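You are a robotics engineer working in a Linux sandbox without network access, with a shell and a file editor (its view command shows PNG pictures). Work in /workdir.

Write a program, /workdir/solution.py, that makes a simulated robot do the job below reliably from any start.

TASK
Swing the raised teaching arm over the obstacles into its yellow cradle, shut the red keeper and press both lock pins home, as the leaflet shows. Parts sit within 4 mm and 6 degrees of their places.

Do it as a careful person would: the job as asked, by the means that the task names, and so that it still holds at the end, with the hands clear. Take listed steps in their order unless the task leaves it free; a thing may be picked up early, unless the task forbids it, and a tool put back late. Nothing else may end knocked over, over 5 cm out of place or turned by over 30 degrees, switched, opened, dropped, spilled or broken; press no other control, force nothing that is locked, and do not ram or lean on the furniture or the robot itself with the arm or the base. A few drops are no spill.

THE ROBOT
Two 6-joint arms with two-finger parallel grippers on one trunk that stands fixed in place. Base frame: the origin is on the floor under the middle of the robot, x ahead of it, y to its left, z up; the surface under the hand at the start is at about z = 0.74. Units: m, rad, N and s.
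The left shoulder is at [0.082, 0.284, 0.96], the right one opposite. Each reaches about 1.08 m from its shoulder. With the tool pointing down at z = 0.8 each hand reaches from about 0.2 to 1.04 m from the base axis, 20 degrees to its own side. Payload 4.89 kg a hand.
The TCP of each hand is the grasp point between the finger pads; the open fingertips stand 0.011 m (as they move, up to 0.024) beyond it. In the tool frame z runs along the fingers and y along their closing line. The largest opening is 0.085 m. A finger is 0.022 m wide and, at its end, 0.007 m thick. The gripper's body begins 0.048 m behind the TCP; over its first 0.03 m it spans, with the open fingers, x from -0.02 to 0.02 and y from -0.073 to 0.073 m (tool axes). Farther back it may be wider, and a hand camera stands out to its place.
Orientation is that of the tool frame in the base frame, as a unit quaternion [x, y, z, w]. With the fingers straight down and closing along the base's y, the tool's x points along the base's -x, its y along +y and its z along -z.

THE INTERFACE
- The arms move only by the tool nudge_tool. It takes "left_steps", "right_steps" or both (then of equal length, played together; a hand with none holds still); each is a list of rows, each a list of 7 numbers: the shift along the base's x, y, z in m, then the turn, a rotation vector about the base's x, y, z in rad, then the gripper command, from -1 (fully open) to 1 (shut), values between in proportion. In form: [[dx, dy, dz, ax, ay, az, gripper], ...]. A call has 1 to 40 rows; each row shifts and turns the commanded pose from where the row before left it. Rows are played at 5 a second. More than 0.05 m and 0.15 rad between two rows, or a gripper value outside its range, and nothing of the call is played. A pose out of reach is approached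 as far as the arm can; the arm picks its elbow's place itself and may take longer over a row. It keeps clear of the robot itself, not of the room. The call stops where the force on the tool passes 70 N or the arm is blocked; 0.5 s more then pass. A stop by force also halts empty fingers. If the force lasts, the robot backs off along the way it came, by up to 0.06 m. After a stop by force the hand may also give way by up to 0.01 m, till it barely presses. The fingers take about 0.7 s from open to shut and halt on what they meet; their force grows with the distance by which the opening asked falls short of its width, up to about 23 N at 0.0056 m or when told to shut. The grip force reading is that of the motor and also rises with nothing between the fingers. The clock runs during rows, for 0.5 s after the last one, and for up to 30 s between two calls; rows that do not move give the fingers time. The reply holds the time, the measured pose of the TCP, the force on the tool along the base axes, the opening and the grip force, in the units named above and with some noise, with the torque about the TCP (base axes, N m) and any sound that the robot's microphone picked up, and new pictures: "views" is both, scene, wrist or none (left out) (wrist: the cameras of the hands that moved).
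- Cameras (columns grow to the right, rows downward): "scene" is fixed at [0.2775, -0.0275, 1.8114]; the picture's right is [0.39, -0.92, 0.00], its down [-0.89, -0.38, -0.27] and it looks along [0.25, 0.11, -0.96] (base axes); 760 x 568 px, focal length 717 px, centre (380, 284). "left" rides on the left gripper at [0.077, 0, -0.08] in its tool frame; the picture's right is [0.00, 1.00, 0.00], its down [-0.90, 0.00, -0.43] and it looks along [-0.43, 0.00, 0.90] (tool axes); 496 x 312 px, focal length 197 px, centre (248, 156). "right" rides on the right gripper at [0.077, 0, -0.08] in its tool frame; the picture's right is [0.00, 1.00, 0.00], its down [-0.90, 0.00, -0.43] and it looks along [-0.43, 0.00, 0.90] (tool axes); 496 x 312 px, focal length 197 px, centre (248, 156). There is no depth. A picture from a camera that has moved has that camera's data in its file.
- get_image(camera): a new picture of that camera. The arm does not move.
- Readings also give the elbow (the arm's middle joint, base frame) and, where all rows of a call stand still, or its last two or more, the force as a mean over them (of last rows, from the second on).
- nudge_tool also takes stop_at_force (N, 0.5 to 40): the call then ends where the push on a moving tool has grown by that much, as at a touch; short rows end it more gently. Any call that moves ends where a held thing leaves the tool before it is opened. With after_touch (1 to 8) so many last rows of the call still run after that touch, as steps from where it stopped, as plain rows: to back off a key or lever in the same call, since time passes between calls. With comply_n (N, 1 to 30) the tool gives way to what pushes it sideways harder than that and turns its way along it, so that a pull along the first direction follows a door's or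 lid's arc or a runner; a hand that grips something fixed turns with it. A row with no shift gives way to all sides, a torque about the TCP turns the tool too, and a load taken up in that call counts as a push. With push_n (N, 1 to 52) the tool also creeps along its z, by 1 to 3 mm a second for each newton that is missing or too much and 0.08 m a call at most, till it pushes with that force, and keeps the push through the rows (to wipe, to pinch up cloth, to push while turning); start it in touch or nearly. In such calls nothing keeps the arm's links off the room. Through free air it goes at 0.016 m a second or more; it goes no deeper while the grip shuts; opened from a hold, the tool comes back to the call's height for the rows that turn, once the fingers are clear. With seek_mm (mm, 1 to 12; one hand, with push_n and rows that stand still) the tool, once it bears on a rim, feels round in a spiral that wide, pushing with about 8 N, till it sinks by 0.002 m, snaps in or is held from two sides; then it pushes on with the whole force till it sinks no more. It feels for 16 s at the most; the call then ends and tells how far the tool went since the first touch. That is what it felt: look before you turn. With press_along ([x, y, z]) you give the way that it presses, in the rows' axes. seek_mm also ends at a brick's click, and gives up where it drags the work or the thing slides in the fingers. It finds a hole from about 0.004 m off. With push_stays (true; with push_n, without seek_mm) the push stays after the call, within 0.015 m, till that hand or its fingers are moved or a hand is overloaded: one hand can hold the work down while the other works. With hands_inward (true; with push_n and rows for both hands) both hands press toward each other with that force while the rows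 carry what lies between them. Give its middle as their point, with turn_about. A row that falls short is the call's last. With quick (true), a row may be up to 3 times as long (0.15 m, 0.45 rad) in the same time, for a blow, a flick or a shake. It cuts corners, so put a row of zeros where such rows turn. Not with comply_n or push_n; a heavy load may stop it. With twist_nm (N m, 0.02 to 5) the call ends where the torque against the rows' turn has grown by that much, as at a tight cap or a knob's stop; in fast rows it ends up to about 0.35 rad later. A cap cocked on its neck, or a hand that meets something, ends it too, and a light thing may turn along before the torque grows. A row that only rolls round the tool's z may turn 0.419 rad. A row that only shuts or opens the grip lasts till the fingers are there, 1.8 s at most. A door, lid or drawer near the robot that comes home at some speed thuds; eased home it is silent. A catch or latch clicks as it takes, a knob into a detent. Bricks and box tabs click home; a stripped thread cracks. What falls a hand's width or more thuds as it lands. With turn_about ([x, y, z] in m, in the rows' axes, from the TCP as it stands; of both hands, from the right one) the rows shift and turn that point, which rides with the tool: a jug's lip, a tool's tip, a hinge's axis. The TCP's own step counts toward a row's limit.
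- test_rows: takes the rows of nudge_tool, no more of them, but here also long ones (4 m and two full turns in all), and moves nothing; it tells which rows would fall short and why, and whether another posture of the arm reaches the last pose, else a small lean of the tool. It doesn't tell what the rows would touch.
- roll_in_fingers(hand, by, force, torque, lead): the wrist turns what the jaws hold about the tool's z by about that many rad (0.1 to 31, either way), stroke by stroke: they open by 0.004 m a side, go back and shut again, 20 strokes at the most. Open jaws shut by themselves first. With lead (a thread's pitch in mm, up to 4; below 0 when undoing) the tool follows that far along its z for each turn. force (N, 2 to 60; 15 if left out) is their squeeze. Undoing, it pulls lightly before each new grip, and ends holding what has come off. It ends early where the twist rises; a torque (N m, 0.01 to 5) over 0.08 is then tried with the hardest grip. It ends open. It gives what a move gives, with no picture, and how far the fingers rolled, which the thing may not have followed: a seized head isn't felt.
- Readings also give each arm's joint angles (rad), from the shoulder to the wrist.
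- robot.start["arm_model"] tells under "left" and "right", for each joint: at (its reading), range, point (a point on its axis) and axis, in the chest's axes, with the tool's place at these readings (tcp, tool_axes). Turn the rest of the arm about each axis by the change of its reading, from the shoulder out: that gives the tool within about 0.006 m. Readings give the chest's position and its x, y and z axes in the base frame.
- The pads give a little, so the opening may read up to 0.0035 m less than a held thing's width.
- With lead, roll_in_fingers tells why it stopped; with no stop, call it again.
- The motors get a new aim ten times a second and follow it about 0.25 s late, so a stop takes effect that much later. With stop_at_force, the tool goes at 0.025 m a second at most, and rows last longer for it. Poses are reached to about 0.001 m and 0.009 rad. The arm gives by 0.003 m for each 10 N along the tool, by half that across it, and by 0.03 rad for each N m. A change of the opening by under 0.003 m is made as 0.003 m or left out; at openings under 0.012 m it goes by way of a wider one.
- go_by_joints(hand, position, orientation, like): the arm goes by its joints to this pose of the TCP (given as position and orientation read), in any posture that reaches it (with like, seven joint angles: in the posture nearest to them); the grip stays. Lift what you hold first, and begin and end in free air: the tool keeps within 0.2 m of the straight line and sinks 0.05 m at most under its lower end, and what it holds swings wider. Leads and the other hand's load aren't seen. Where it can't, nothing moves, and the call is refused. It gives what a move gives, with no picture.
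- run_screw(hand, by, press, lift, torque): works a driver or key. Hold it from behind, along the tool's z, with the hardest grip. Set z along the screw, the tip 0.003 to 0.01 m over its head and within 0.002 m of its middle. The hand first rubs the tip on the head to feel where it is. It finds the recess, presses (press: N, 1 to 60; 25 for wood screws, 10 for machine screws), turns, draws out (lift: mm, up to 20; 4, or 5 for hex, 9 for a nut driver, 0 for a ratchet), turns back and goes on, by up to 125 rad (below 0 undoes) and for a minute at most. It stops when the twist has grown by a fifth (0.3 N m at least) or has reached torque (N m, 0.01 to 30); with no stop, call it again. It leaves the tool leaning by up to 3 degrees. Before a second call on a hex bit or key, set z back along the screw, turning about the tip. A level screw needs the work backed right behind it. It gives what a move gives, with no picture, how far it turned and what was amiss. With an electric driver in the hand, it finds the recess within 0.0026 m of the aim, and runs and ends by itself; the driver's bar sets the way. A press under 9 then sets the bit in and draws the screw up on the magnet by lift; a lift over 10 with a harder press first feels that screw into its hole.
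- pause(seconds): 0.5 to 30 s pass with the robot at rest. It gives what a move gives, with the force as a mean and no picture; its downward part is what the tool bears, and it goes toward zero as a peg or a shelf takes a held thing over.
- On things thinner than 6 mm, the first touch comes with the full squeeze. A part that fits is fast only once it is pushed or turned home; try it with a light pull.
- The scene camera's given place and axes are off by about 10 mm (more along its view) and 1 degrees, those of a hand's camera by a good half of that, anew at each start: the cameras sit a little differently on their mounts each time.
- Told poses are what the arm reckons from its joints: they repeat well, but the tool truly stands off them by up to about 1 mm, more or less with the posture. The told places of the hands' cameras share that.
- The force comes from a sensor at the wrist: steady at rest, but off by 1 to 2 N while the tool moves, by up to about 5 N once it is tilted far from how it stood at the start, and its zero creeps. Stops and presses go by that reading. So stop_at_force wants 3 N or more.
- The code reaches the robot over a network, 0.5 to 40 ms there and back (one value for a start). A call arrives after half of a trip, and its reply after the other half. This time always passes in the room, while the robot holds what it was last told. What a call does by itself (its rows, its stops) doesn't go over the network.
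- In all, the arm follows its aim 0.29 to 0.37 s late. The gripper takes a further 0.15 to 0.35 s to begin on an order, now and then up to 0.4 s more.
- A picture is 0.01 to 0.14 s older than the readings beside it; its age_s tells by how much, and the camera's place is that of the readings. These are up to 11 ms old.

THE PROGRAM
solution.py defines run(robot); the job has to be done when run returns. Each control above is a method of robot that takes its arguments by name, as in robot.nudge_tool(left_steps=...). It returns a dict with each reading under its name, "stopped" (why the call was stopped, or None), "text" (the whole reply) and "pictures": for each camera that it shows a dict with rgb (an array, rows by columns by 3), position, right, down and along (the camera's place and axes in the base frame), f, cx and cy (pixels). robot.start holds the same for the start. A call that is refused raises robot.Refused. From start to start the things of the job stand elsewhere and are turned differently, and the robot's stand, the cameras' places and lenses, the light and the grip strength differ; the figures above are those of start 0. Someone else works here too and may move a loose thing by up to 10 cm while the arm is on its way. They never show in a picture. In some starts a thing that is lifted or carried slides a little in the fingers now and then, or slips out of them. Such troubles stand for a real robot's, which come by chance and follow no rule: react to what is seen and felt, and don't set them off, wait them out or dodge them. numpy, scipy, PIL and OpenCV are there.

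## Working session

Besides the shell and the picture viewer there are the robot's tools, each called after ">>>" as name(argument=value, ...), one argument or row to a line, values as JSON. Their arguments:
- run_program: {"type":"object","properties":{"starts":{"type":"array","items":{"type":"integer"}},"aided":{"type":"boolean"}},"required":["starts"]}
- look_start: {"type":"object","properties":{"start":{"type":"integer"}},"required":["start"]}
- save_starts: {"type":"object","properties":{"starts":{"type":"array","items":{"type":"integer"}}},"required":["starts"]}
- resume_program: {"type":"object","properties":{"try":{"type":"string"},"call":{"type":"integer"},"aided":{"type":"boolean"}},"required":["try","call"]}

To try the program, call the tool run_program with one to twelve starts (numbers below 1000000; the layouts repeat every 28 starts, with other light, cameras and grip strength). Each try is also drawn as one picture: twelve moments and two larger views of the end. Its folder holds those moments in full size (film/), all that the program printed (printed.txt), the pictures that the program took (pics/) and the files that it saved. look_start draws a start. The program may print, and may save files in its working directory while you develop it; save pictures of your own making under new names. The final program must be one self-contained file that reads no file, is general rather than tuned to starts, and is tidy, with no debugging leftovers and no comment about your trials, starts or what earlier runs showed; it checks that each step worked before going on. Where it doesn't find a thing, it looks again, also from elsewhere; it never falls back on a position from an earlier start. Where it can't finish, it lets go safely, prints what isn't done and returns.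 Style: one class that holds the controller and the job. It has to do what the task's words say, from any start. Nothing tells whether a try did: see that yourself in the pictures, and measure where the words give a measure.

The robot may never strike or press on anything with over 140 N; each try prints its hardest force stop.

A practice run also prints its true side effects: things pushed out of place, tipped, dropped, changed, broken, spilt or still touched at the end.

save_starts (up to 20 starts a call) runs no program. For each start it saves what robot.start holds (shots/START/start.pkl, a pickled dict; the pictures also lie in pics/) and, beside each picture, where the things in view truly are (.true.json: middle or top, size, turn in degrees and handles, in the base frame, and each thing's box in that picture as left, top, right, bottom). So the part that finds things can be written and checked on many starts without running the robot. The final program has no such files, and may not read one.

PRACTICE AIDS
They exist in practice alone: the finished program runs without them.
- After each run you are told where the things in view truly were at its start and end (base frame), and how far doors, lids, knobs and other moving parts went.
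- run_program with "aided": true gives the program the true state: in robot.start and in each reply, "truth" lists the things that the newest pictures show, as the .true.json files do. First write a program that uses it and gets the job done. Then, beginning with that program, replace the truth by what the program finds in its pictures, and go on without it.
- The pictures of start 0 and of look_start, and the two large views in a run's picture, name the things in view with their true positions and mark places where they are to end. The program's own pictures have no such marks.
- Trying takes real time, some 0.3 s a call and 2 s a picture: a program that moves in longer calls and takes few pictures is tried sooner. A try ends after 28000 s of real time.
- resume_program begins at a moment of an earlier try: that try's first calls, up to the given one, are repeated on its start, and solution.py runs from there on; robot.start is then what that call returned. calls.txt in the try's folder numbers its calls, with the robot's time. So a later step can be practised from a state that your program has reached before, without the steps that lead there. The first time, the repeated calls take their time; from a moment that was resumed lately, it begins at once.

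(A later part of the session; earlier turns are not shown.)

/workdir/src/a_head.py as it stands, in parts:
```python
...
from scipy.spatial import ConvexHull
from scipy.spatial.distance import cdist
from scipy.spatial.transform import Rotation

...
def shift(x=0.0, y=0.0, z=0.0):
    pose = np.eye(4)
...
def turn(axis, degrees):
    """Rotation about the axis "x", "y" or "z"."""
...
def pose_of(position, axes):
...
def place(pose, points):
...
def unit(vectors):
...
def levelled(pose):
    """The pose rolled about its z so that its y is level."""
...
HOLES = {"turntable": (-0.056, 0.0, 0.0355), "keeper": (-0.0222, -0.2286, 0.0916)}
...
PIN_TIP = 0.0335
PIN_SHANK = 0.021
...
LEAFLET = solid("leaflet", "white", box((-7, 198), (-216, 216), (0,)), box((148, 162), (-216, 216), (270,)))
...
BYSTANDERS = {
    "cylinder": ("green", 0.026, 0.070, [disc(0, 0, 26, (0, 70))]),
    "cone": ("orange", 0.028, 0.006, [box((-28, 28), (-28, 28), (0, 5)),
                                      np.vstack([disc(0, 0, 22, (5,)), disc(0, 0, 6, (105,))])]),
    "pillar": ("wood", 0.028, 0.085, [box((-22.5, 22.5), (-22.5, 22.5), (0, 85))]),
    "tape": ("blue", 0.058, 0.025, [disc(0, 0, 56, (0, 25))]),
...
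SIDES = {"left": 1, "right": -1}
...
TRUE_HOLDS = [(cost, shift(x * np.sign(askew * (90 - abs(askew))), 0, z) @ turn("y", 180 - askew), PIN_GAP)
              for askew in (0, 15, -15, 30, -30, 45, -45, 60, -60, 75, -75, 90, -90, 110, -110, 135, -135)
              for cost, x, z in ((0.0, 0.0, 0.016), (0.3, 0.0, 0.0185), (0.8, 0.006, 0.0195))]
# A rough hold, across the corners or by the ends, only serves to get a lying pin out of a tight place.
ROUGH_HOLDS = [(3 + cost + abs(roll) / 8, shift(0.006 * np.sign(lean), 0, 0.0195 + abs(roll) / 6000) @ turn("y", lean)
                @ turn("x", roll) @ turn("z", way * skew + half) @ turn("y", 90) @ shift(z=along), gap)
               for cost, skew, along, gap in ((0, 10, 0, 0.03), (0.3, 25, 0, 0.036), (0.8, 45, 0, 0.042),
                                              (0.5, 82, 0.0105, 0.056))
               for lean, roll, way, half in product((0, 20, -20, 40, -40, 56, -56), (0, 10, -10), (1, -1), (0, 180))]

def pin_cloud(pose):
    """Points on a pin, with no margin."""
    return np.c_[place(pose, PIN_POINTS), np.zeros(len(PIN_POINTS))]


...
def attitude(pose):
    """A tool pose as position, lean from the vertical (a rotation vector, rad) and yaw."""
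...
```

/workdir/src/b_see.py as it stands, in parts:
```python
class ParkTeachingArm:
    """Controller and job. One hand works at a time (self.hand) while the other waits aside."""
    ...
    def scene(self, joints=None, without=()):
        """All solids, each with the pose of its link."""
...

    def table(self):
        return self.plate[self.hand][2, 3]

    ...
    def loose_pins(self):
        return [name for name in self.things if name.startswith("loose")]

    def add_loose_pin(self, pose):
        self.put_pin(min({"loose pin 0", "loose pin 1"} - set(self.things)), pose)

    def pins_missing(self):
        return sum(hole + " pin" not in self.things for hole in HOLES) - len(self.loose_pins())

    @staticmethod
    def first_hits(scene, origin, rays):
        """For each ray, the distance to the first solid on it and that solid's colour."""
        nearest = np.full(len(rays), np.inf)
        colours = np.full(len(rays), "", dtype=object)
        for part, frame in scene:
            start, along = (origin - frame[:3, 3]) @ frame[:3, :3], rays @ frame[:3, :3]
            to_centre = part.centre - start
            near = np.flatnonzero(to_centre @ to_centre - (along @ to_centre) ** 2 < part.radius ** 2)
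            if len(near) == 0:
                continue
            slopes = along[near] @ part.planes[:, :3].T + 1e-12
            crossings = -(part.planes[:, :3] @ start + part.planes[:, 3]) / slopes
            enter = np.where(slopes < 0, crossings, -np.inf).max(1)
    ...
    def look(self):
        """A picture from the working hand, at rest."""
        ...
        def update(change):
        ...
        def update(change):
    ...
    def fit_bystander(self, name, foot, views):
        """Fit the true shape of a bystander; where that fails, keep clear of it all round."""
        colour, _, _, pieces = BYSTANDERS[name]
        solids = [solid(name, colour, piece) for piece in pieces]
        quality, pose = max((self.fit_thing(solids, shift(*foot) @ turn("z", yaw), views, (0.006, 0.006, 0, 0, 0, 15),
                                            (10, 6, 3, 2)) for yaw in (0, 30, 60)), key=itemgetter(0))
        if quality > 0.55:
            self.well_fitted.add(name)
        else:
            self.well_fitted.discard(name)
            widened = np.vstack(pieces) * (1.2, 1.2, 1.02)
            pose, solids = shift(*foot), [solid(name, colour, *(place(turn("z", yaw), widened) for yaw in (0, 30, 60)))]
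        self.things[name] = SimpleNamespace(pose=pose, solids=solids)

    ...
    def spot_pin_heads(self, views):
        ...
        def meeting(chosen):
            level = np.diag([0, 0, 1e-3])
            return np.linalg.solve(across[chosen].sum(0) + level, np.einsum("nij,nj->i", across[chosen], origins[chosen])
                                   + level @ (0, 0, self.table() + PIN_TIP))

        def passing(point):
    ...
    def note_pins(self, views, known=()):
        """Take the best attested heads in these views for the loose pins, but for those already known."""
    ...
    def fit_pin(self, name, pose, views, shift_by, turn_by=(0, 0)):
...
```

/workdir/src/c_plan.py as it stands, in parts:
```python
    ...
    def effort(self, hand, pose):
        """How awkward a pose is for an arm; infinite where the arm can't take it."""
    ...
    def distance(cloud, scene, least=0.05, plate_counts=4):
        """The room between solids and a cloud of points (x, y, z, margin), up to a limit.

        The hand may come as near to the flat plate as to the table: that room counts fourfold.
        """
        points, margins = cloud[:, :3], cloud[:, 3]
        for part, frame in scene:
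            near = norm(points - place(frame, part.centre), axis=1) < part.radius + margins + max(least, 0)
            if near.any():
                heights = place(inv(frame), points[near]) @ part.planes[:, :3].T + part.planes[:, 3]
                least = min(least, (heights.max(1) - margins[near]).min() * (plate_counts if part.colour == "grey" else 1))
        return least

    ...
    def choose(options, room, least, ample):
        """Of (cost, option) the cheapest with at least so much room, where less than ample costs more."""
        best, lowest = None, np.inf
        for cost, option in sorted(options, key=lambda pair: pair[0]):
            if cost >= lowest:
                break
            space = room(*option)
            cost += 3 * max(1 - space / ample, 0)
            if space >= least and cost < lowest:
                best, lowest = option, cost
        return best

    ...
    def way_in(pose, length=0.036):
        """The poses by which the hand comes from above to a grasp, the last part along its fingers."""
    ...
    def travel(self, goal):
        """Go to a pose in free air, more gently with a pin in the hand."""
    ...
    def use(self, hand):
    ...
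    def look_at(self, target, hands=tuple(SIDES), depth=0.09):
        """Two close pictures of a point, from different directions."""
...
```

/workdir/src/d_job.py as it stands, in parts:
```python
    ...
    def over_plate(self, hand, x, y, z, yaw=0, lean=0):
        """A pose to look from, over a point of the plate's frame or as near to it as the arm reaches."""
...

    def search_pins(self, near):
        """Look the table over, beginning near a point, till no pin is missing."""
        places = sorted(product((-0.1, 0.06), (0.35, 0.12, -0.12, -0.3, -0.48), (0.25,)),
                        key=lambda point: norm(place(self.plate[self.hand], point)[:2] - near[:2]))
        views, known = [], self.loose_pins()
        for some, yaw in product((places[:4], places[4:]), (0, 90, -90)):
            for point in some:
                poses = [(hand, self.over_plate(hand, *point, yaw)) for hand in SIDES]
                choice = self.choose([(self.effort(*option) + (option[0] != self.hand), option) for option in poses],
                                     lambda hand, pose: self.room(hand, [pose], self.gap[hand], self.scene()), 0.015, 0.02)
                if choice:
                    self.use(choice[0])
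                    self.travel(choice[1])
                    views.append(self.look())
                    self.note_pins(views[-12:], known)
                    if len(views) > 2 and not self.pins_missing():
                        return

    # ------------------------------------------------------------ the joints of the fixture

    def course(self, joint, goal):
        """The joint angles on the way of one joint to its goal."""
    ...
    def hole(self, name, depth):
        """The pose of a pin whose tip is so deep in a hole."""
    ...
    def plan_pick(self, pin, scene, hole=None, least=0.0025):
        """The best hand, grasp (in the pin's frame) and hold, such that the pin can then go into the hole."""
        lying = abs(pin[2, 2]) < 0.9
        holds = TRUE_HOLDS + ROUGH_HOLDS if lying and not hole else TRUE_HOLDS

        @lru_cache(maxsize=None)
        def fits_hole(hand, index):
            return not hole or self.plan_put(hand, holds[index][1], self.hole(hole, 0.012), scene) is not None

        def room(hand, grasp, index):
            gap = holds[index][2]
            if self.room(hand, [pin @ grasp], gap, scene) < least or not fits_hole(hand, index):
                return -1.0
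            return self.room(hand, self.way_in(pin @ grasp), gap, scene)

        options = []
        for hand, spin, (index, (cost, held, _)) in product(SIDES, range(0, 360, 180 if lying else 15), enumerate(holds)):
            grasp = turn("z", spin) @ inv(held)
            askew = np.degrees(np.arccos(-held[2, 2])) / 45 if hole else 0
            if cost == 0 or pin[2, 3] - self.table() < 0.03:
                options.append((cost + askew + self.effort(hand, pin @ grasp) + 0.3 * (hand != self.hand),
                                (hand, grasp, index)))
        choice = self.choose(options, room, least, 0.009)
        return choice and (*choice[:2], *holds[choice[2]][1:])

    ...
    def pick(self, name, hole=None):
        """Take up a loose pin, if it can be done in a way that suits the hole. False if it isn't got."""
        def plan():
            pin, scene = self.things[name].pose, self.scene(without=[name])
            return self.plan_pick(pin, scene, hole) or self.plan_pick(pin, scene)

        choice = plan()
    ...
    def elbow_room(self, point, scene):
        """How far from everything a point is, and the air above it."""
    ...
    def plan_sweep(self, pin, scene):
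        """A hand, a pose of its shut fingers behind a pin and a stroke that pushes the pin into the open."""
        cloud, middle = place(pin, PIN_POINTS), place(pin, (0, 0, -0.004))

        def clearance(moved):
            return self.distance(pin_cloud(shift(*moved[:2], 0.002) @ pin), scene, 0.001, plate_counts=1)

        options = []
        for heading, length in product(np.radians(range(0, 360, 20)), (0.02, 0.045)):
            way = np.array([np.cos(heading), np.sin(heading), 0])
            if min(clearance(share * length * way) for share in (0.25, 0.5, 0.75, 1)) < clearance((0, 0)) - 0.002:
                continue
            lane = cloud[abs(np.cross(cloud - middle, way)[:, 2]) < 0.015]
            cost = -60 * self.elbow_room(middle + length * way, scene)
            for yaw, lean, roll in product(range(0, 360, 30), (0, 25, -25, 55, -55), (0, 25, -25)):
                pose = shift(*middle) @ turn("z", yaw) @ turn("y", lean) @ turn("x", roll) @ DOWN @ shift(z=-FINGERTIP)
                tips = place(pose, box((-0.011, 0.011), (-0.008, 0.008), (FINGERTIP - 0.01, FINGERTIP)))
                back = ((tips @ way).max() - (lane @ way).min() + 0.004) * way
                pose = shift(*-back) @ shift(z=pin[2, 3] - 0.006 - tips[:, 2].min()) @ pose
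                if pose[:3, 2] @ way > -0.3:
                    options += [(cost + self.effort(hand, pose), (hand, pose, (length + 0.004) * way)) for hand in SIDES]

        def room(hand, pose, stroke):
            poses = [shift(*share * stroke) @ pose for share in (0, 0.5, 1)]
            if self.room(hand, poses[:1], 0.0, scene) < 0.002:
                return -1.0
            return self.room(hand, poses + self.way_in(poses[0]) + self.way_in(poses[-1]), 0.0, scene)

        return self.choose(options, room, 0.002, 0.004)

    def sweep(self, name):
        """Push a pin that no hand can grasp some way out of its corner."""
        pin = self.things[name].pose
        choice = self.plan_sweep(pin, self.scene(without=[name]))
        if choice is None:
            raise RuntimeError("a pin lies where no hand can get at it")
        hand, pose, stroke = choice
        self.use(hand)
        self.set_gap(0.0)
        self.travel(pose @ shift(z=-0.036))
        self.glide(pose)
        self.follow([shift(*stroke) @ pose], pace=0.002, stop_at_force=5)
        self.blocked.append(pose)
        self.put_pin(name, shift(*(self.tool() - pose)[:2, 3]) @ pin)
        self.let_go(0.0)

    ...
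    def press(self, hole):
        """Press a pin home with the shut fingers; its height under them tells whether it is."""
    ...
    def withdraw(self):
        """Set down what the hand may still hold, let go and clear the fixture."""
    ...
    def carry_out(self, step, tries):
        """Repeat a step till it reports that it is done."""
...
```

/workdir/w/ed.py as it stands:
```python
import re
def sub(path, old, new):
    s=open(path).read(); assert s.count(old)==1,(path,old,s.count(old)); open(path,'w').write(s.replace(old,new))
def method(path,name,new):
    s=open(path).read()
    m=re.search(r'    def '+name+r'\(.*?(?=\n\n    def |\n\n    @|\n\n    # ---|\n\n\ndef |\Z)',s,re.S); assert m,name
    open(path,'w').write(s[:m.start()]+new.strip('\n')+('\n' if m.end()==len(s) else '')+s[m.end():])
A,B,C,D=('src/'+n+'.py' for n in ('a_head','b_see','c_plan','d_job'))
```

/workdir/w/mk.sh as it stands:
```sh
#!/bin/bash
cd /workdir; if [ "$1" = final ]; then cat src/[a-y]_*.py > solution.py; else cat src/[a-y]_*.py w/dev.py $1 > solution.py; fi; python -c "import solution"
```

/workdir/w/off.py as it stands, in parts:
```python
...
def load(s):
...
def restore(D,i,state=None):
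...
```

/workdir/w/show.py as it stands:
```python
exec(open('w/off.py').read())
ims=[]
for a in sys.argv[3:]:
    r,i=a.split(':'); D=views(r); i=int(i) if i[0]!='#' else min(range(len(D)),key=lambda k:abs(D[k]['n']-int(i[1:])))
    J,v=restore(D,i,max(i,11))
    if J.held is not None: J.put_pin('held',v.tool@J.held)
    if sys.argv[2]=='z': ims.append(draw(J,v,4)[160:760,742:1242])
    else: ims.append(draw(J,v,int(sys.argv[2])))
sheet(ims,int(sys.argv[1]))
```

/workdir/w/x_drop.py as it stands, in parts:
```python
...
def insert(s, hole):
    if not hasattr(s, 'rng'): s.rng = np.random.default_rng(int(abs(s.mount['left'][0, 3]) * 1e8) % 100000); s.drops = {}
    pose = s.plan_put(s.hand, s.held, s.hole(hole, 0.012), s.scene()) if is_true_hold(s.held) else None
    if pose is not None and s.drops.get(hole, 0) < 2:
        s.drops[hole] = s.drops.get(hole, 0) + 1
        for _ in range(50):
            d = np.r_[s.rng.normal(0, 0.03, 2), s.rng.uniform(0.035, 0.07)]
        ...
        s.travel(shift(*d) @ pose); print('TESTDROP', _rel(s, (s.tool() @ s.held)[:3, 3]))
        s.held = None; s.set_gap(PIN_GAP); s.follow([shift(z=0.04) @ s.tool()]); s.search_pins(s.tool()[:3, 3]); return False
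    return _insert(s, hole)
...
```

```bash
cd /workdir && cat > w/e1.py <<'EOF'
exec(open('w/ed.py').read())
sub(A,'from scipy.spatial.distance import cdist\n','')
sub(B,'''            level = np.diag([0, 0, 1e-3])
            return np.linalg.solve(across[chosen].sum(0) + level, np.einsum("nij,nj->i", across[chosen], origins[chosen])
                                   + level @ (0, 0, self.table() + PIN_TIP))
''','''            """The point nearest to some rays; where they leave it open, at a standing pin's height."""
            level = np.diag([0, 0, 1e-3])
            pull = np.einsum("nij,nj->i", across[chosen], origins[chosen]) + level @ (0, 0, self.table() + PIN_TIP)
            return np.linalg.solve(across[chosen].sum(0) + level, pull)
''')
sub(C,'''                least = min(least, (heights.max(1) - margins[near]).min() * (plate_counts if part.colour == "grey" else 1))
''','''                weight = plate_counts if part.colour == "grey" else 1
                least = min(least, weight * (heights.max(1) - margins[near]).min())
''')
sub(C,'key=lambda pair: pair[0]','key=itemgetter(0)')
method(D,'search_pins','''    def search_pins(self, near):
        """Look the table over, beginning near a point, till no pin is missing."""
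        def room(hand, pose):
            return self.room(hand, [pose], self.gap[hand], self.scene())

        places = sorted(product((-0.1, 0.06), (0.35, 0.12, -0.12, -0.3, -0.48), (0.25,)),
                        key=lambda point: norm(place(self.plate[self.hand], point)[:2] - near[:2]))
        stations = [(*point, yaw) for some in (places[:4], places[4:]) for yaw in (0, 90, -90) for point in some]
        views, known = [], self.loose_pins()
        for station in stations:
            poses = {hand: self.over_plate(hand, *station) for hand in SIDES}
            options = [(self.effort(hand, pose) + (hand != self.hand), (hand, pose)) for hand, pose in poses.items()]
            choice = self.choose(options, room, 0.015, 0.02)
            if choice:
                self.use(choice[0])
                self.travel(choice[1])
                views.append(self.look())
                self.note_pins(views[-12:], known)
                if len(views) > 2 and not self.pins_missing():
                    return
''')
sub(D,'''        for hand, spin, (index, (cost, held, _)) in product(SIDES, range(0, 360, 180 if lying else 15), enumerate(holds)):
''','''        for hand, spin, index in product(SIDES, range(0, 360, 180 if lying else 15), range(len(holds))):
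            cost, held, _ = holds[index]
''')
sub(D,'''            cost = -60 * self.elbow_room(middle + length * way, scene)
''','''            cost, stroke = -60 * self.elbow_room(middle + length * way, scene), (length + 0.004) * way
''')
sub(D,'(hand, pose, (length + 0.004) * way))','(hand, pose, stroke))')
method(D,'lock','''    def pin_for(self, hole):
        """The loose pin to fetch for a hole: one that is in its way, else the one on its side."""
        home = self.hole(hole, PIN_SHANK)[:3, 3]
        if not self.loose_pins():
            self.search_pins(home)
        if not self.loose_pins():
            raise RuntimeError("no lock pin is to be seen")
        its_side = home - np.mean([self.hole(other, PIN_SHANK)[:3, 3] for other in HOLES], axis=0)
        offsets = {name: self.things[name].pose[:3, 3] - home for name in self.loose_pins()}
        return max(offsets, key=lambda name: (norm(offsets[name]) < 0.05, offsets[name] @ its_side))

    def lock(self, hole):
        """Fetch a pin, set it into the hole and press it home: as far as this call gets."""
        name = hole + " pin"
        if name not in self.things and not (self.pick(self.pin_for(hole), hole) and self.insert(hole)):
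            return False
        felt_home = self.press(hole) or self.press(hole)
        views = self.look_at(self.hole(hole, 0)[:3, 3], depth=0.06)
        home = self.hole(hole, PIN_SHANK)[:3, 3]
        quality, seen = self.fit_pin(name, self.things[name].pose, views, (0.001, 0.001, 0.003))
        if felt_home and norm(seen[:3, 3] - home) < 0.003:
            return True
        if quality < 0.4 or seen[2, 3] - home[2] > 0.009:
            del self.things[name]
            self.add_loose_pin(seen)
        return False
''')
EOF
python w/e1.py; w/mk.sh w/x_drop.py
```

```text
(no output)
```

>>> run_program(
  starts=[34,76,80,74,85,92],
  aided=true,
)

```text
start 34: the program ran to its end; ended at 524 s after 314 calls; force stops 0; side effects: none; picture: runs/020_start34/film.png
truly, at the start (base frame, m): lock pin middle [0.592, 0.276, 0.763], turned 53.0 degrees; lock pin middle [0.598, -0.386, 0.763], turned 43.0 degrees; teaching arm hand middle [0.589, 0.232, 0.909], turned to -42.0 degrees (shut 0.0, open -42.0); teaching arm forearm middle [0.626, 0.13, 0.906], turned to 28.0 degrees (shut 0.0, open 28.0); teaching arm upper link middle [0.657, 0.045, 0.869], turned to 16.0 degrees (shut 0.0, open 16.0); wooden pillar middle [0.5, 0.14, 0.782], turned -110.0 degrees; pin holder middle [0.69, 0.31, 0.753], turned -90.0 degrees; teaching arm turntable middle [0.674, 0.011, 0.786], turned to -160.0 degrees (shut 0.0, open -160.0); marker cone middle [0.49, 0.02, 0.792], turned -78.0 degrees; keeper bar middle [0.706, -0.22, 0.832], turned to 90.0 degrees (shut 0.0, open 90.0); pin holder middle [0.69, -0.41, 0.753], turned -90.0 degrees; green cylinder middle [0.5, -0.1, 0.775], turned -90.0 degrees
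truly, at the end (base frame, m): lock pin middle [0.614, 0.01, 0.777], turned -137.0 degrees; lock pin middle [0.673, -0.162, 0.831], turned -48.0 degrees; wooden pillar middle [0.5, 0.14, 0.782], turned -110.0 degrees
truly, parts that move: teaching arm hand turns from 0 (shut) to -42 (open) degrees: -42 at the start, -42.5 to 2.4 on the way, 1.8 at the end; teaching arm forearm turns from 0 (shut) to 28 (open) degrees: 28 at the start, -0.4 to 30.7 on the way, -0.3 at the end; teaching arm upper link turns from 0 (shut) to 16 (open) degrees: 16 at the start, -0.4 to 16.2 on the way, -0.4 at the end; teaching arm turntable turns from 0 (shut) to -160 (open) degrees: -160 at the start, -160 to 0.3 on the way, -0 at the end; keeper bar turns from 0 (shut) to 90 (open) degrees: 90 at the start, -0 to 90.2 on the way, 0 at the end

start 76: the program ran to its end; ended at 674 s after 396 calls; force stops 0; side effects: none; picture: runs/020_start76/film.png
truly, at the start (base frame, m): lock pin middle [0.502, 0.32, 0.763], turned 56.0 degrees; lock pin middle [0.484, -0.163, 0.763], turned -47.0 degrees; teaching arm forearm middle [0.476, 0.33, 0.906], turned to 28.0 degrees (shut 0.0, open 28.0); teaching arm upper link middle [0.507, 0.245, 0.869], turned to 16.0 degrees (shut 0.0, open 16.0); teaching arm hand middle [0.439, 0.432, 0.909], turned to -42.0 degrees (shut 0.0, open -42.0); keeper bar middle [0.556, -0.02, 0.832], turned to 90.0 degrees (shut 0.0, open 90.0); teaching arm turntable middle [0.524, 0.211, 0.786], turned to -160.0 degrees (shut 0.0, open -160.0); wooden pillar middle [0.35, 0.34, 0.782], turned -110.0 degrees; pin holder middle [0.54, -0.21, 0.753], turned -90.0 degrees; leaflet middle [0.746, 0.01, 0.873], turned -94.0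 degrees; marker cone middle [0.34, 0.22, 0.792], turned -78.0 degrees; green cylinder middle [0.35, 0.1, 0.775], turned -90.0 degrees; pin holder middle [0.54, 0.51, 0.753], turned -90.0 degrees
truly, at the end (base frame, m): lock pin middle [0.464, 0.21, 0.777], turned -76.0 degrees; lock pin middle [0.498, -0.018, 0.833], turned 102.0 degrees; pin holder middle [0.54, 0.51, 0.753], turned -90.0 degrees; pin holder middle [0.54, -0.21, 0.753], turned -90.0 degrees; wooden pillar middle [0.35, 0.34, 0.782], turned -110.0 degrees
truly, parts that move: teaching arm forearm turns from 0 (shut) to 28 (open) degrees: 28 at the start, -2 to 29.3 on the way, -1.7 at the end; teaching arm upper link turns from 0 (shut) to 16 (open) degrees: 16 at the start, 0.6 to 16.3 on the way, 0.6 at the end; teaching arm hand turns from 0 (shut) to -42 (open) degrees: -42 at the start, -42.5 to 1.3 on the way, 1.3 at the end; keeper bar turns from 0 (shut) to 90 (open) degrees: 90 at the start, -0 to 91.4 on the way, 0 at the end; teaching arm turntable turns from 0 (shut) to -160 (open) degrees: -160 at the start, -160 to 0.2 on the way, -0.2 at the end

start 80: the program ran to its end; ended at 617 s after 360 calls; force stops 0; side effects: none; picture: runs/020_start80/film.png
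truly, at the start (base frame, m): lock pin middle [0.828, 0.473, 0.763], turned 134.0 degrees; lock pin middle [0.631, -0.192, 0.763], turned -100.0 degrees; teaching arm hand middle [0.689, 0.332, 0.909], turned to -42.0 degrees (shut 0.0, open -42.0); teaching arm forearm middle [0.726, 0.23, 0.906], turned to 28.0 degrees (shut 0.0, open 28.0); green cylinder middle [0.6, 0.0, 0.775], turned -90.0 degrees; wooden pillar middle [0.6, 0.24, 0.782], turned -110.0 degrees; keeper bar middle [0.806, -0.12, 0.832], turned to 90.0 degrees (shut 0.0, open 90.0); teaching arm upper link middle [0.757, 0.145, 0.869], turned to 16.0 degrees (shut 0.0, open 16.0); marker cone middle [0.59, 0.12, 0.792], turned -78.0 degrees; teaching arm turntable middle [0.774, 0.111, 0.786], turned to -160.0 degrees (shut 0.0, open -160.0); pin holder middle [0.79, -0.31, 0.753], turned -90.0 degrees; pin holder middle [0.79, 0.41, 0.753], turned -90.0 degrees
truly, at the end (base frame, m): lock pin middle [0.714, 0.11, 0.777], turned 130.0 degrees; lock pin middle [0.748, -0.118, 0.833], turned -91.0 degrees
truly, parts that move: teaching arm hand turns from 0 (shut) to -42 (open) degrees: -42 at the start, -42.5 to 1.4 on the way, 0.9 at the end; teaching arm forearm turns from 0 (shut) to 28 (open) degrees: 28 at the start, -2 to 28 on the way, -1.7 at the end; keeper bar turns from 0 (shut) to 90 (open) degrees: 90 at the start, -0 to 90 on the way, 0.1 at the end; teaching arm upper link turns from 0 (shut) to 16 (open) degrees: 16 at the start, 0.7 to 16.3 on the way, 0.7 at the end; teaching arm turntable turns from 0 (shut) to -160 (open) degrees: -160 at the start, -160 to 0.1 on the way, -0.2 at the end

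start 74: the program ran to its end; ended at 474 s after 273 calls; force stops 0; side effects: none; picture: runs/020_start74/film.png
truly, at the start (base frame, m): lock pin middle [0.563, 0.275, 0.763], turned 133.0 degrees; lock pin middle [0.612, -0.316, 0.763], turned -60.0 degrees; teaching arm hand middle [0.439, 0.132, 0.909], turned to -42.0 degrees (shut 0.0, open -42.0); teaching arm forearm middle [0.476, 0.03, 0.906], turned to 28.0 degrees (shut 0.0, open 28.0); keeper bar middle [0.556, -0.32, 0.832], turned to 90.0 degrees (shut 0.0, open 90.0); teaching arm upper link middle [0.507, -0.055, 0.869], turned to 16.0 degrees (shut 0.0, open 16.0); pin holder middle [0.54, 0.21, 0.753], turned -90.0 degrees; leaflet middle [0.805, -0.155, 0.873], turned -95.0 degrees; pin holder middle [0.54, -0.51, 0.753], turned -90.0 degrees; wooden pillar middle [0.35, 0.04, 0.782], turned -110.0 degrees; teaching arm turntable middle [0.524, -0.088, 0.786], turned to -160.0 degrees (shut 0.0, open -160.0); masking tape middle [0.8, -0.59, 0.752], turned -83.0 degrees
truly, at the end (base frame, m): lock pin middle [0.464, -0.09, 0.777], turned 138.0 degrees; lock pin middle [0.689, -0.276, 0.749], turned 7.0 degrees; pin holder middle [0.54, 0.21, 0.753], turned -90.0 degrees; pin holder middle [0.54, -0.51, 0.753], turned -90.0 degrees; wooden pillar middle [0.35, 0.04, 0.782], turned -110.0 degrees
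truly, parts that move: teaching arm hand turns from 0 (shut) to -42 (open) degrees: -42 at the start, -42.5 to -0 on the way, -0.5 at the end; teaching arm forearm turns from 0 (shut) to 28 (open) degrees: 28 at the start, -1.4 to 28.4 on the way, -1.3 at the end; keeper bar turns from 0 (shut) to 90 (open) degrees: 90 at the start, -0 to 90 on the way, 0 at the end; teaching arm upper link turns from 0 (shut) to 16 (open) degrees: 16 at the start, 1 to 16.2 on the way, 1 at the end; teaching arm turntable turns from 0 (shut) to -160 (open) degrees: -160 at the start, -160 to 0.4 on the way, 0.1 at the end

start 85: the program ran to its end; ended at 624 s after 344 calls; force stops 0; side effects: none; picture: runs/020_start85/film.png
truly, at the start (base frame, m): lock pin middle [0.766, 0.374, 0.763], turned 18.0 degrees; lock pin middle [0.867, -0.03, 0.763], turned 76.0 degrees; teaching arm hand middle [0.689, 0.232, 0.909], turned to -42.0 degrees (shut 0.0, open -42.0); keeper bar middle [0.806, -0.22, 0.832], turned to 90.0 degrees (shut 0.0, open 90.0); pin holder middle [0.79, 0.31, 0.753], turned -90.0 degrees; teaching arm forearm middle [0.726, 0.13, 0.906], turned to 28.0 degrees (shut 0.0, open 28.0); green cylinder middle [0.6, -0.1, 0.775], turned -90.0 degrees; teaching arm upper link middle [0.757, 0.045, 0.869], turned to 16.0 degrees (shut 0.0, open 16.0); wooden pillar middle [0.6, 0.14, 0.782], turned -110.0 degrees; pin holder middle [0.79, -0.41, 0.753], turned -90.0 degrees; teaching arm turntable middle [0.774, 0.011, 0.786], turned to -160.0 degrees (shut 0.0, open -160.0); marker cone middle [0.59, 0.02, 0.792], turned -78.0 degrees
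truly, at the end (base frame, m): lock pin middle [0.748, -0.218, 0.833], turned -35.0 degrees; lock pin middle [0.714, 0.01, 0.777], turned 60.0 degrees
truly, parts that move: teaching arm hand turns from 0 (shut) to -42 (open) degrees: -42 at the start, -42.5 to 0.7 on the way, 0.5 at the end; keeper bar turns from 0 (shut) to 90 (open) degrees: 90 at the start, -0 to 90.5 on the way, 0.6 at the end; teaching arm forearm turns from 0 (shut) to 28 (open) degrees: 28 at the start, -1.1 to 28.1 on the way, -0.3 at the end; teaching arm upper link turns from 0 (shut) to 16 (open) degrees: 16 at the start, -0.1 to 16.7 on the way, -0.1 at the end; teaching arm turntable turns from 0 (shut) to -160 (open) degrees: -160 at the start, -160 to 0.2 on the way, 0.2 at the end

start 92: the program ran to its end; ended at 537 s after 313 calls; force stops 0; side effects: none; picture: runs/020_start92/film.png
truly, at the start (base frame, m): lock pin middle [0.758, 0.405, 0.763], turned -135.0 degrees; lock pin middle [0.597, -0.317, 0.763], turned -176.0 degrees; teaching arm hand middle [0.589, 0.232, 0.909], turned to -42.0 degrees (shut 0.0, open -42.0); teaching arm forearm middle [0.626, 0.13, 0.906], turned to 28.0 degrees (shut 0.0, open 28.0); keeper bar middle [0.706, -0.22, 0.832], turned to 90.0 degrees (shut 0.0, open 90.0); teaching arm upper link middle [0.657, 0.045, 0.869], turned to 16.0 degrees (shut 0.0, open 16.0); wooden pillar middle [0.5, 0.14, 0.782], turned -110.0 degrees; pin holder middle [0.69, -0.41, 0.753], turned -90.0 degrees; pin holder middle [0.69, 0.31, 0.753], turned -90.0 degrees; marker cone middle [0.49, 0.02, 0.792], turned -78.0 degrees; teaching arm turntable middle [0.674, 0.012, 0.786], turned to -160.0 degrees (shut 0.0, open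 -160.0); leaflet middle [0.859, -0.105, 0.873], turned -90.0 degrees; green cylinder middle [0.5, -0.1, 0.775], turned -90.0 degrees
truly, at the end (base frame, m): lock pin middle [0.614, 0.01, 0.777], turned 10.0 degrees; lock pin middle [0.668, -0.173, 0.819], turned -177.0 degrees; wooden pillar middle [0.5, 0.14, 0.782], turned -110.0 degrees
truly, parts that move: teaching arm hand turns from 0 (shut) to -42 (open) degrees: -42 at the start, -42.5 to 2 on the way, 1.6 at the end; teaching arm forearm turns from 0 (shut) to 28 (open) degrees: 28 at the start, -1 to 29.2 on the way, -0.9 at the end; keeper bar turns from 0 (shut) to 90 (open) degrees: 90 at the start, -0 to 90 on the way, 0 at the end; teaching arm upper link turns from 0 (shut) to 16 (open) degrees: 16 at the start, 0.1 to 16.4 on the way, 0.1 at the end; teaching arm turntable turns from 0 (shut) to -160 (open) degrees: -160 at the start, -160 to 0.3 on the way, -0 at the end
```

```bash
cd /workdir && python w/log.py 020 | cut -c1-900
```

```text
020_start34 survey D0 D3 D3 D2 D1 D4 pick |TESTDROP [-86.2, -35.6, 96.2] search_pins pick |TESTDROP [-56.0, -19.6, 113.9] search_pins pick insert put_aside pick insert <held -5.9,19.3,-60> d7.5 d15.9 press !snap#273 pick |TESTDROP [-2.0, -249.4, 153.6] search_pins pick sweep |Giving up, as a pin lies where no hand can get at it. Not done: locking the keeper. |calls 314 pics 53 cpu 24
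020_start74 survey D0 D3 D2 D1 D4 pick |TESTDROP [-92.8, -4.3, 92.8] search_pins pick |TESTDROP [-74.0, 68.6, 120.8] search_pins pick insert d4.8 d14.3 press !snap#230 pick |TESTDROP [-28.2, -213.2, 171.6] search_pins pick sweep |Giving up, as a pin lies where no hand can get at it. Not done: locking the keeper. |calls 273 pics 48 cpu 23
020_start76 survey D0 D3 D3 D2 D1 D4 pick |TESTDROP [-66.1, 34.9, 121.8] search_pins pick |TESTDROP [-57.5, -13.0, 121.2] search_pins pick insert put_aside pick insert <held 5.9,19.7,60> d6.5 d15.2 press !snap#271 pick |TESTDROP [-32.8, -260.3, 175.2] !thud#297 search_pins pick sweep (pick)x3 |TESTDROP [-78.0, -250.6, 175.4] !thud#349 search_pins pick insert <held 5.8,19.7,60> d5.7 d14.0 press !snap#387 |DONE |calls 396 pics 69 cpu 41
020_start80 survey D0 D3 D3 D2 D1 D4 pick |TESTDROP [-54.5, 0.1, 94.1] search_pins pick |TESTDROP [-51.3, 32.8, 127.3] search_pins pick insert <held 0.3,16.7,-15> d5.5 d14.4 press !snap#261 pick |TESTDROP [-0.5, -224.9, 174.6] search_pins pick |TESTDROP [-5.9, -251.3, 178.9] search_pins pick insert d6.7 d15.1 press !snap#351 |DONE |calls 360 pics 62 cpu 25
020_start85 survey D0 D3 D2 D1 D4 pick |TESTDROP [-45.4, -23.9, 115.4] search_pins pick |there is no free way. recover put_aside pick insert put_aside pick insert q0.61 d7.4 d15.2 press !snap#247 pick |TESTDROP [-43.6, -164.7, 179.4] !thud#271 search_pins pick |TESTDROP [10.6, -241.1, 158.2] !thud#297 search_pins pick insert q0.50 <held 6.0,19.6,60> d3.9 d14.0 press !snap#335 |DONE |calls 344 pics 58 cpu 28
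020_start92 survey D0 D3 D3 D2 D1 D4 pick |TESTDROP [-62.3, -5.4, 120.5] search_pins pick insert put_aside pick |TESTDROP [-83.8, -80.9, 105.5] search_pins pick insert q0.58 d4.9 d14.7 press !snap#272 pick |TESTDROP [-9.1, -193.9, 178.8] search_pins pick sweep |Giving up, as a pin lies where no hand can get at it. Not done: locking the keeper. |calls 313 pics 53 cpu 24
```

```bash
cd /workdir && for s in 34 74 92; do grep "identify_pin\|   view" runs/020_start$s/log.txt | tail -2 | cut -c1-200; done; python w/show.py 2 1.4 020_start34:51 020_start34:52 020_start74:46 020_start74:47 020_start92:51 020_start92:52
```

```text
   view 52 # 313
 * identify_pin True mid[2.9, -171.5, 90.7] axis[-0.16, -0.73, -0.67] true [([-55.9, -0.2, 36.7], 0), ([3.1, -172.2, 90.7], 132)] (0.6s)
   view 47 # 272
 * identify_pin True mid[168.9, -186.4, 9.8] axis[-0.13, 0.99, -0.01] true [([-55.3, -0.5, 37.2], 0), ([169.7, -186.5, 9.2], 90)] (0.6s)
   view 52 # 312
 * identify_pin True mid[7.7, -179.1, 97.1] axis[-0.52, -0.2, -0.83] true [([-55.9, 0.5, 36.5], 0), ([-1.9, -182.5, 78.5], 31)] (0.7s)Traceback (most recent call last):
  File "/workdir/w/show.py", line 8, in <module>
    else: ims.append(draw(J,v,int(sys.argv[2])))
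                              ~~~^^^^^^^^^^^^^
ValueError: invalid literal for int() with base 10: '1.4'
```

View /workdir/w/a.png

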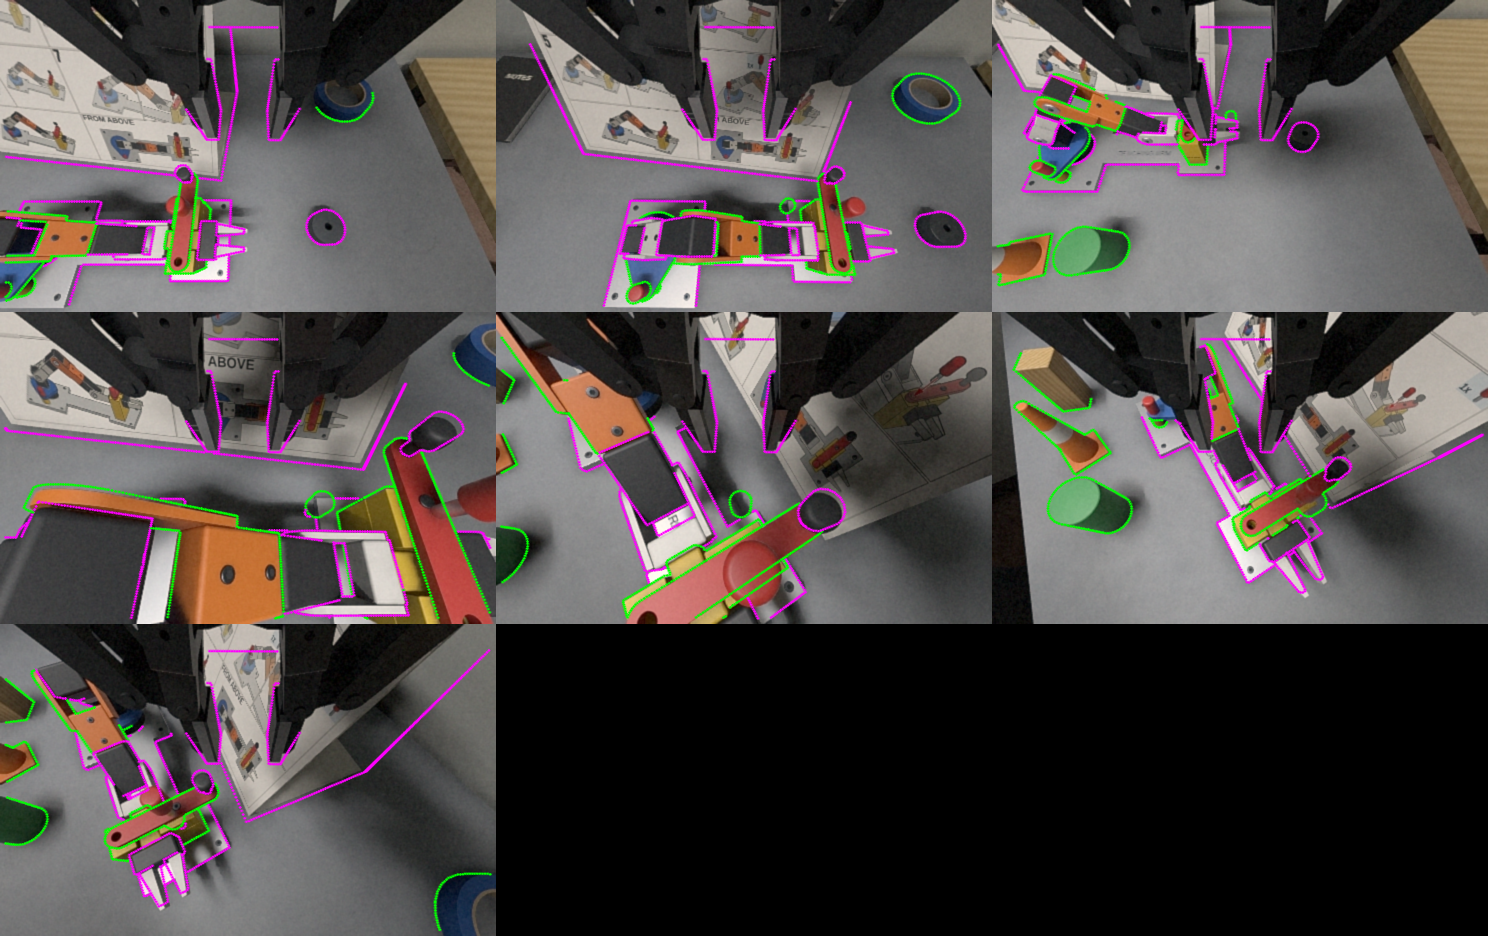

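```bash
cd /workdir && python w/show.py 3 1 020_start34:51 020_start74:46 020_start92:51 020_start34:52 020_start74:47 020_start92:52
```

```text
(no output)
```

View /workdir/w/a.png

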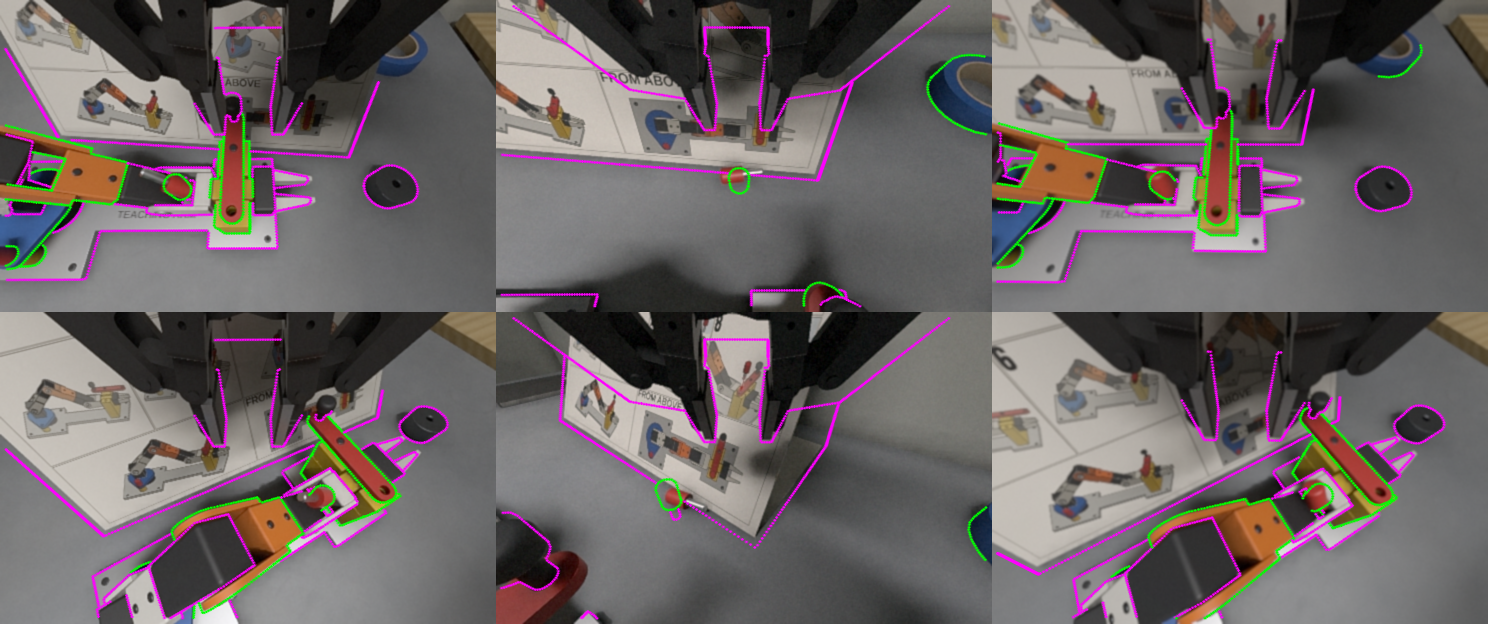

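```bash
cd /workdir && cat > w/e1.py <<'EOF'
exec(open('w/ed.py').read())
t=open(A).read(); i=t.index('# A rough hold'); j=t.index('\n\ndef pin_cloud')
t=t[:i]+'''# Makeshift holds get a fallen pin out of a tight place: across the corners of its head, by its
# ends, by its shank, or by just the half of the head that stands out of a hollow.
MAKESHIFT_HOLDS = [
    (3 + cost + abs(roll) / 8, shift(x / 1000, 0, 0.0195 + abs(roll) / 6000) @ turn("y", lean) @ turn("x", roll)
     @ turn("z", way * skew + half) @ turn("y", 90) @ shift(z=along), gap)
    for cost, skew, along, gap in ((0, 10, 0, 0.03), (0.3, 25, 0, 0.036), (0.8, 45, 0, 0.042),
                                   (0.5, 82, 0.0105, 0.056), (1.5, 7, 0.025, 0.022))
    for lean, x in ((0, 0), (0, 6), (0, -6), (20, 6), (-20, -6), (40, 6), (-40, -6), (56, 6), (-56, -6))
    for roll, way, half in product((0, 10, -10), (1, -1), (0, 180))
] + [(4, shift(z=0.024) @ turn("x", roll) @ turn("y", 180 - askew), 0.027)
     for askew, roll in product((0, 25, -25, 45, -45, 135, -135, 155, -155, 180), (0, 20, -20))]
'''+t[j:]
open(A,'w').write(t)
sub(D,'holds = TRUE_HOLDS + ROUGH_HOLDS if lying and not hole else TRUE_HOLDS','holds = TRUE_HOLDS + MAKESHIFT_HOLDS if pin[2, 2] < 0.99 and not hole else TRUE_HOLDS')
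sub(D,'if cost == 0 or pin[2, 3] - self.table() < 0.03:','if not 0 < cost < 1 or pin[2, 3] - self.table() < 0.03:')
EOF
python w/e1.py; cat > w/t12.py <<'EOF'
exec(open('w/off.py').read())
def desc(c,p):
    if not c: return None
    a=attitude(p@c[1]); return c[0][0],'lean',round(np.degrees(norm(a[3:6]))),'pos',(c[2][:3,3]*1000).round().tolist(),'gap',c[3]
def ax(mid,a,P):
    a=unit(np.array(a)); p=levelled(pose_of(P+np.array(mid)/1000,np.c_[a,a,a])); return p@shift(z=0.0105)
for run,mid,a in (('020_start34',[2.9,-171.5,90.7],[-0.16,-0.73,-0.67]),('020_start74',[168.9,-186.4,9.8],[-0.13,0.99,-0.01]),('020_start92',[7.7,-179.1,97.1],[-0.52,-0.2,-0.83]),('020_start92',[-1.9,-182.5,78.5],[0.5,0.2,0.85])):
    D=views(run); J,_=restore(D,len(D)-1); J.things.pop('loose pin 0',None); J.things.pop('loose pin 1',None); sc=J.scene(); p=ax(mid,a,J.plate[J.hand][:3,3])
    if '74' in run: print(place(inv(J.things['leaflet'].pose),p[:3,3]))
    for least in (0.0025,-0.006):
        t=time.time(); c=J.plan_pick(p,sc,least=least); print(run,least,desc(c,p),c and round(J.room(c[0],J.way_in(p@c[1]),c[3],sc)*1000,1),round(time.time()-t,1))
        if c: break
rng=np.random.default_rng(0)
for run in ('020_start34','020_start74','020_start76','020_start80','020_start85','020_start92','017_start45','017_start41'):
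    D=views(run); J,_=restore(D,len(D)-1); [J.things.pop(n,None) for n in ('loose pin 0','loose pin 1','keeper pin')]; sc=J.scene(); o=[]
    for k in range(5):
        p=levelled(J.things['leaflet'].pose@shift(-0.006,rng.uniform(-0.2,0.2),0.009)@turn('z',rng.choice([90,-90])+rng.normal(0,4))@turn('y',90))
        c=J.plan_pick(p,sc,least=-0.008); o.append(c and round(J.room(c[0],J.way_in(p@c[1]),c[3],sc)*1000,1).item())
    print(run,o)
EOF
python w/t12.py
```

```text
020_start34 0.0025 ('r', 'lean', 3, 'pos', [13.0, 3.0, 38.0], 'gap', 0.022) 3.7 1.2
[-0.01 -0.12  0.01]
020_start74 0.0025 ('r', 'lean', 11, 'pos', [-5.0, 10.0, 19.0], 'gap', 0.056) 2.7 1.2
020_start92 0.0025 ('r', 'lean', 6, 'pos', [8.0, -3.0, 40.0], 'gap', 0.022) 11.6 0.3
020_start92 0.0025 None None 1.0
020_start92 -0.006 ('l', 'lean', 28, 'pos', [0.0, 0.0, 16.0], 'gap', 0.03) -5.0 1.4
020_start34 [None, 1.9, -2.6, -7.1, None]
020_start74 [4.3, -4.3, -2.3, 4.9, -3.9]
020_start76 [-4.6, -6.2, -5.6, -6.0, -4.8]
020_start80 [-3.0, -4.7, None, -2.3, -6.7]
020_start85 [-2.0, -2.1, -6.2, None, -4.0]
020_start92 [None, None, -5.7, None, 0.5]
017_start45 [1.4, -6.4, -5.0, -6.1, -3.3]
017_start41 [-2.7, 2.0, 2.2, -3.6, -3.1]
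```

```bash
cd /workdir && cat > w/e1.py <<'EOF'
exec(open('w/ed.py').read())
sub(D,'''            return self.plan_pick(pin, scene, hole) or self.plan_pick(pin, scene)
''','''            return (self.plan_pick(pin, scene, hole) or self.plan_pick(pin, scene)
                    or hole and self.plan_pick(pin, self.pared(scene), least=0.0005))
''')
sub(D,'self.plan_sweep(pin, self.scene(without=[name]))','self.plan_sweep(pin, scene) or self.plan_sweep(pin, self.pared(scene))')
sub(D,'''out of its corner."""
        pin = self.things[name].pose
''','''out of its corner."""
        pin, scene = self.things[name].pose, self.scene(without=[name])
''')
sub(B,'''    def table(self):''','''    @staticmethod
    def pared(scene):
        """A scene without the margin in front of the leaflet, for a pin that has rolled against it."""
        return [(part, frame @ shift(0.008 * (part is LEAFLET))) for part, frame in scene]

    def table(self):''')
EOF
python w/e1.py; sed -i 's/part is LEAFLET/part.link == "leaflet"/' src/b_see.py; sed -i 's/(0.0025,-0.006)/(0.0025,0.0005)/; s/J.plan_pick(p,sc,least=-0.008)/J.plan_pick(p,J.pared(sc),least=0.0005)/; s/\*1000,1).item())/*1000,1).item() or (J.plan_sweep(p,J.pared(sc)) and "sweep"))/' w/t12.py; python w/t12.py
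```

```text
020_start34 0.0025 ('r', 'lean', 3, 'pos', [13.0, 3.0, 38.0], 'gap', 0.022) 3.7 1.2
[-0.01 -0.12  0.01]
020_start74 0.0025 ('r', 'lean', 11, 'pos', [-5.0, 10.0, 19.0], 'gap', 0.056) 2.7 1.1
020_start92 0.0025 ('r', 'lean', 6, 'pos', [8.0, -3.0, 40.0], 'gap', 0.022) 11.6 0.3
020_start92 0.0025 None None 1.0
020_start92 0.0005 ('r', 'lean', 48, 'pos', [-7.0, -10.0, 19.0], 'gap', 0.056) 0.5 1.0
020_start34 [None, 1.9, -2.6, None, None]
020_start74 [4.3, -0.4, -2.3, 4.9, -3.9]
020_start76 [-4.1, None, None, None, -4.8]
020_start80 [-3.0, -4.7, 'sweep', -2.3, 'sweep']
020_start85 [-2.0, 'sweep', -6.2, 'sweep', 'sweep']
020_start92 [None, None, None, None, 0.5]
017_start45 [1.4, None, None, None, -3.3]
017_start41 [-2.7, 2.0, 2.2, -3.6, -3.1]
```

```bash
cd /workdir && sed -i 's/lying = abs(pin\[2, 2\]) < 0.9/lying = abs(pin[2, 2]) < 0.5/' src/d_job.py && cat > w/mkres.py <<'EOF'
# python w/mkres.py RUN... : harness that resumes the keeper pin from the last view of one of these runs
import pickle,sys,base64
S=[]
for r in sys.argv[1:]:
    d=pickle.load(open(f'runs/{r}/views.pkl','rb'))[-1]; print(r,'call',d['n'])
    S.append({k:d[k] for k in ('hand','plate','mount','joints','things')}|{'at':d['readings'][d['hand']+'_position']})
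open('w/x_res.py','w').write(f'''
import base64
_S = pickle.loads(base64.b64decode({base64.b64encode(pickle.dumps(S))!r}))
def _run(s):
    d = min(_S, key=lambda d: norm(np.array(d['at']) - s.readings[d['hand'] + '_position'])); d.pop('at'); vars(s).update(d)
    s.gap = {{h: round(s.readings[h + '_finger_gap'], 3) for h in SIDES}}; s.well_fitted = set(BYSTANDERS) & set(s.things)
    s.carry_out(lambda: s.lock('keeper'), 10); s.withdraw(); print('DONE')
ParkTeachingArm.run = _run
''')
EOF
python w/mkres.py 020_start34 020_start74 020_start92; w/mk.sh w/x_res.py
```

```text
020_start34 call 313
020_start74 call 272
020_start92 call 312
```

>>> resume_program(
  try="020_start34",
  call=313,
  aided=true,
)

```text
start 34: the program ran to its end; ended at 692 s after 78 calls; force stops 0; side effects: none; picture: runs/021_start34/film.png
truly, at the start (base frame, m): lock pin middle [0.592, 0.276, 0.763], turned 53.0 degrees; lock pin middle [0.598, -0.386, 0.763], turned 43.0 degrees; teaching arm hand middle [0.589, 0.232, 0.909], turned to -42.0 degrees (shut 0.0, open -42.0); teaching arm forearm middle [0.626, 0.13, 0.906], turned to 28.0 degrees (shut 0.0, open 28.0); teaching arm upper link middle [0.657, 0.045, 0.869], turned to 16.0 degrees (shut 0.0, open 16.0); wooden pillar middle [0.5, 0.14, 0.782], turned -110.0 degrees; pin holder middle [0.69, 0.31, 0.753], turned -90.0 degrees; teaching arm turntable middle [0.674, 0.011, 0.786], turned to -160.0 degrees (shut 0.0, open -160.0); marker cone middle [0.49, 0.02, 0.792], turned -78.0 degrees; keeper bar middle [0.706, -0.22, 0.832], turned to 90.0 degrees (shut 0.0, open 90.0); pin holder middle [0.69, -0.41, 0.753], turned -90.0 degrees; green cylinder middle [0.5, -0.1, 0.775], turned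 -90.0 degrees
truly, at the end (base frame, m): lock pin middle [0.614, 0.01, 0.777], turned -137.0 degrees; lock pin middle [0.648, -0.218, 0.833], turned 86.0 degrees; wooden pillar middle [0.5, 0.14, 0.782], turned -110.0 degrees
truly, parts that move: teaching arm hand turns from 0 (shut) to -42 (open) degrees: -42 at the start, -42.5 to 2.4 on the way, 1.9 at the end; teaching arm forearm turns from 0 (shut) to 28 (open) degrees: 28 at the start, -0.4 to 30.7 on the way, -0.3 at the end; teaching arm upper link turns from 0 (shut) to 16 (open) degrees: 16 at the start, -0.4 to 16.2 on the way, -0.4 at the end; teaching arm turntable turns from 0 (shut) to -160 (open) degrees: -160 at the start, -160 to 0.3 on the way, -0 at the end; keeper bar turns from 0 (shut) to 90 (open) degrees: 90 at the start, -0 to 90.2 on the way, 0.5 at the end
```

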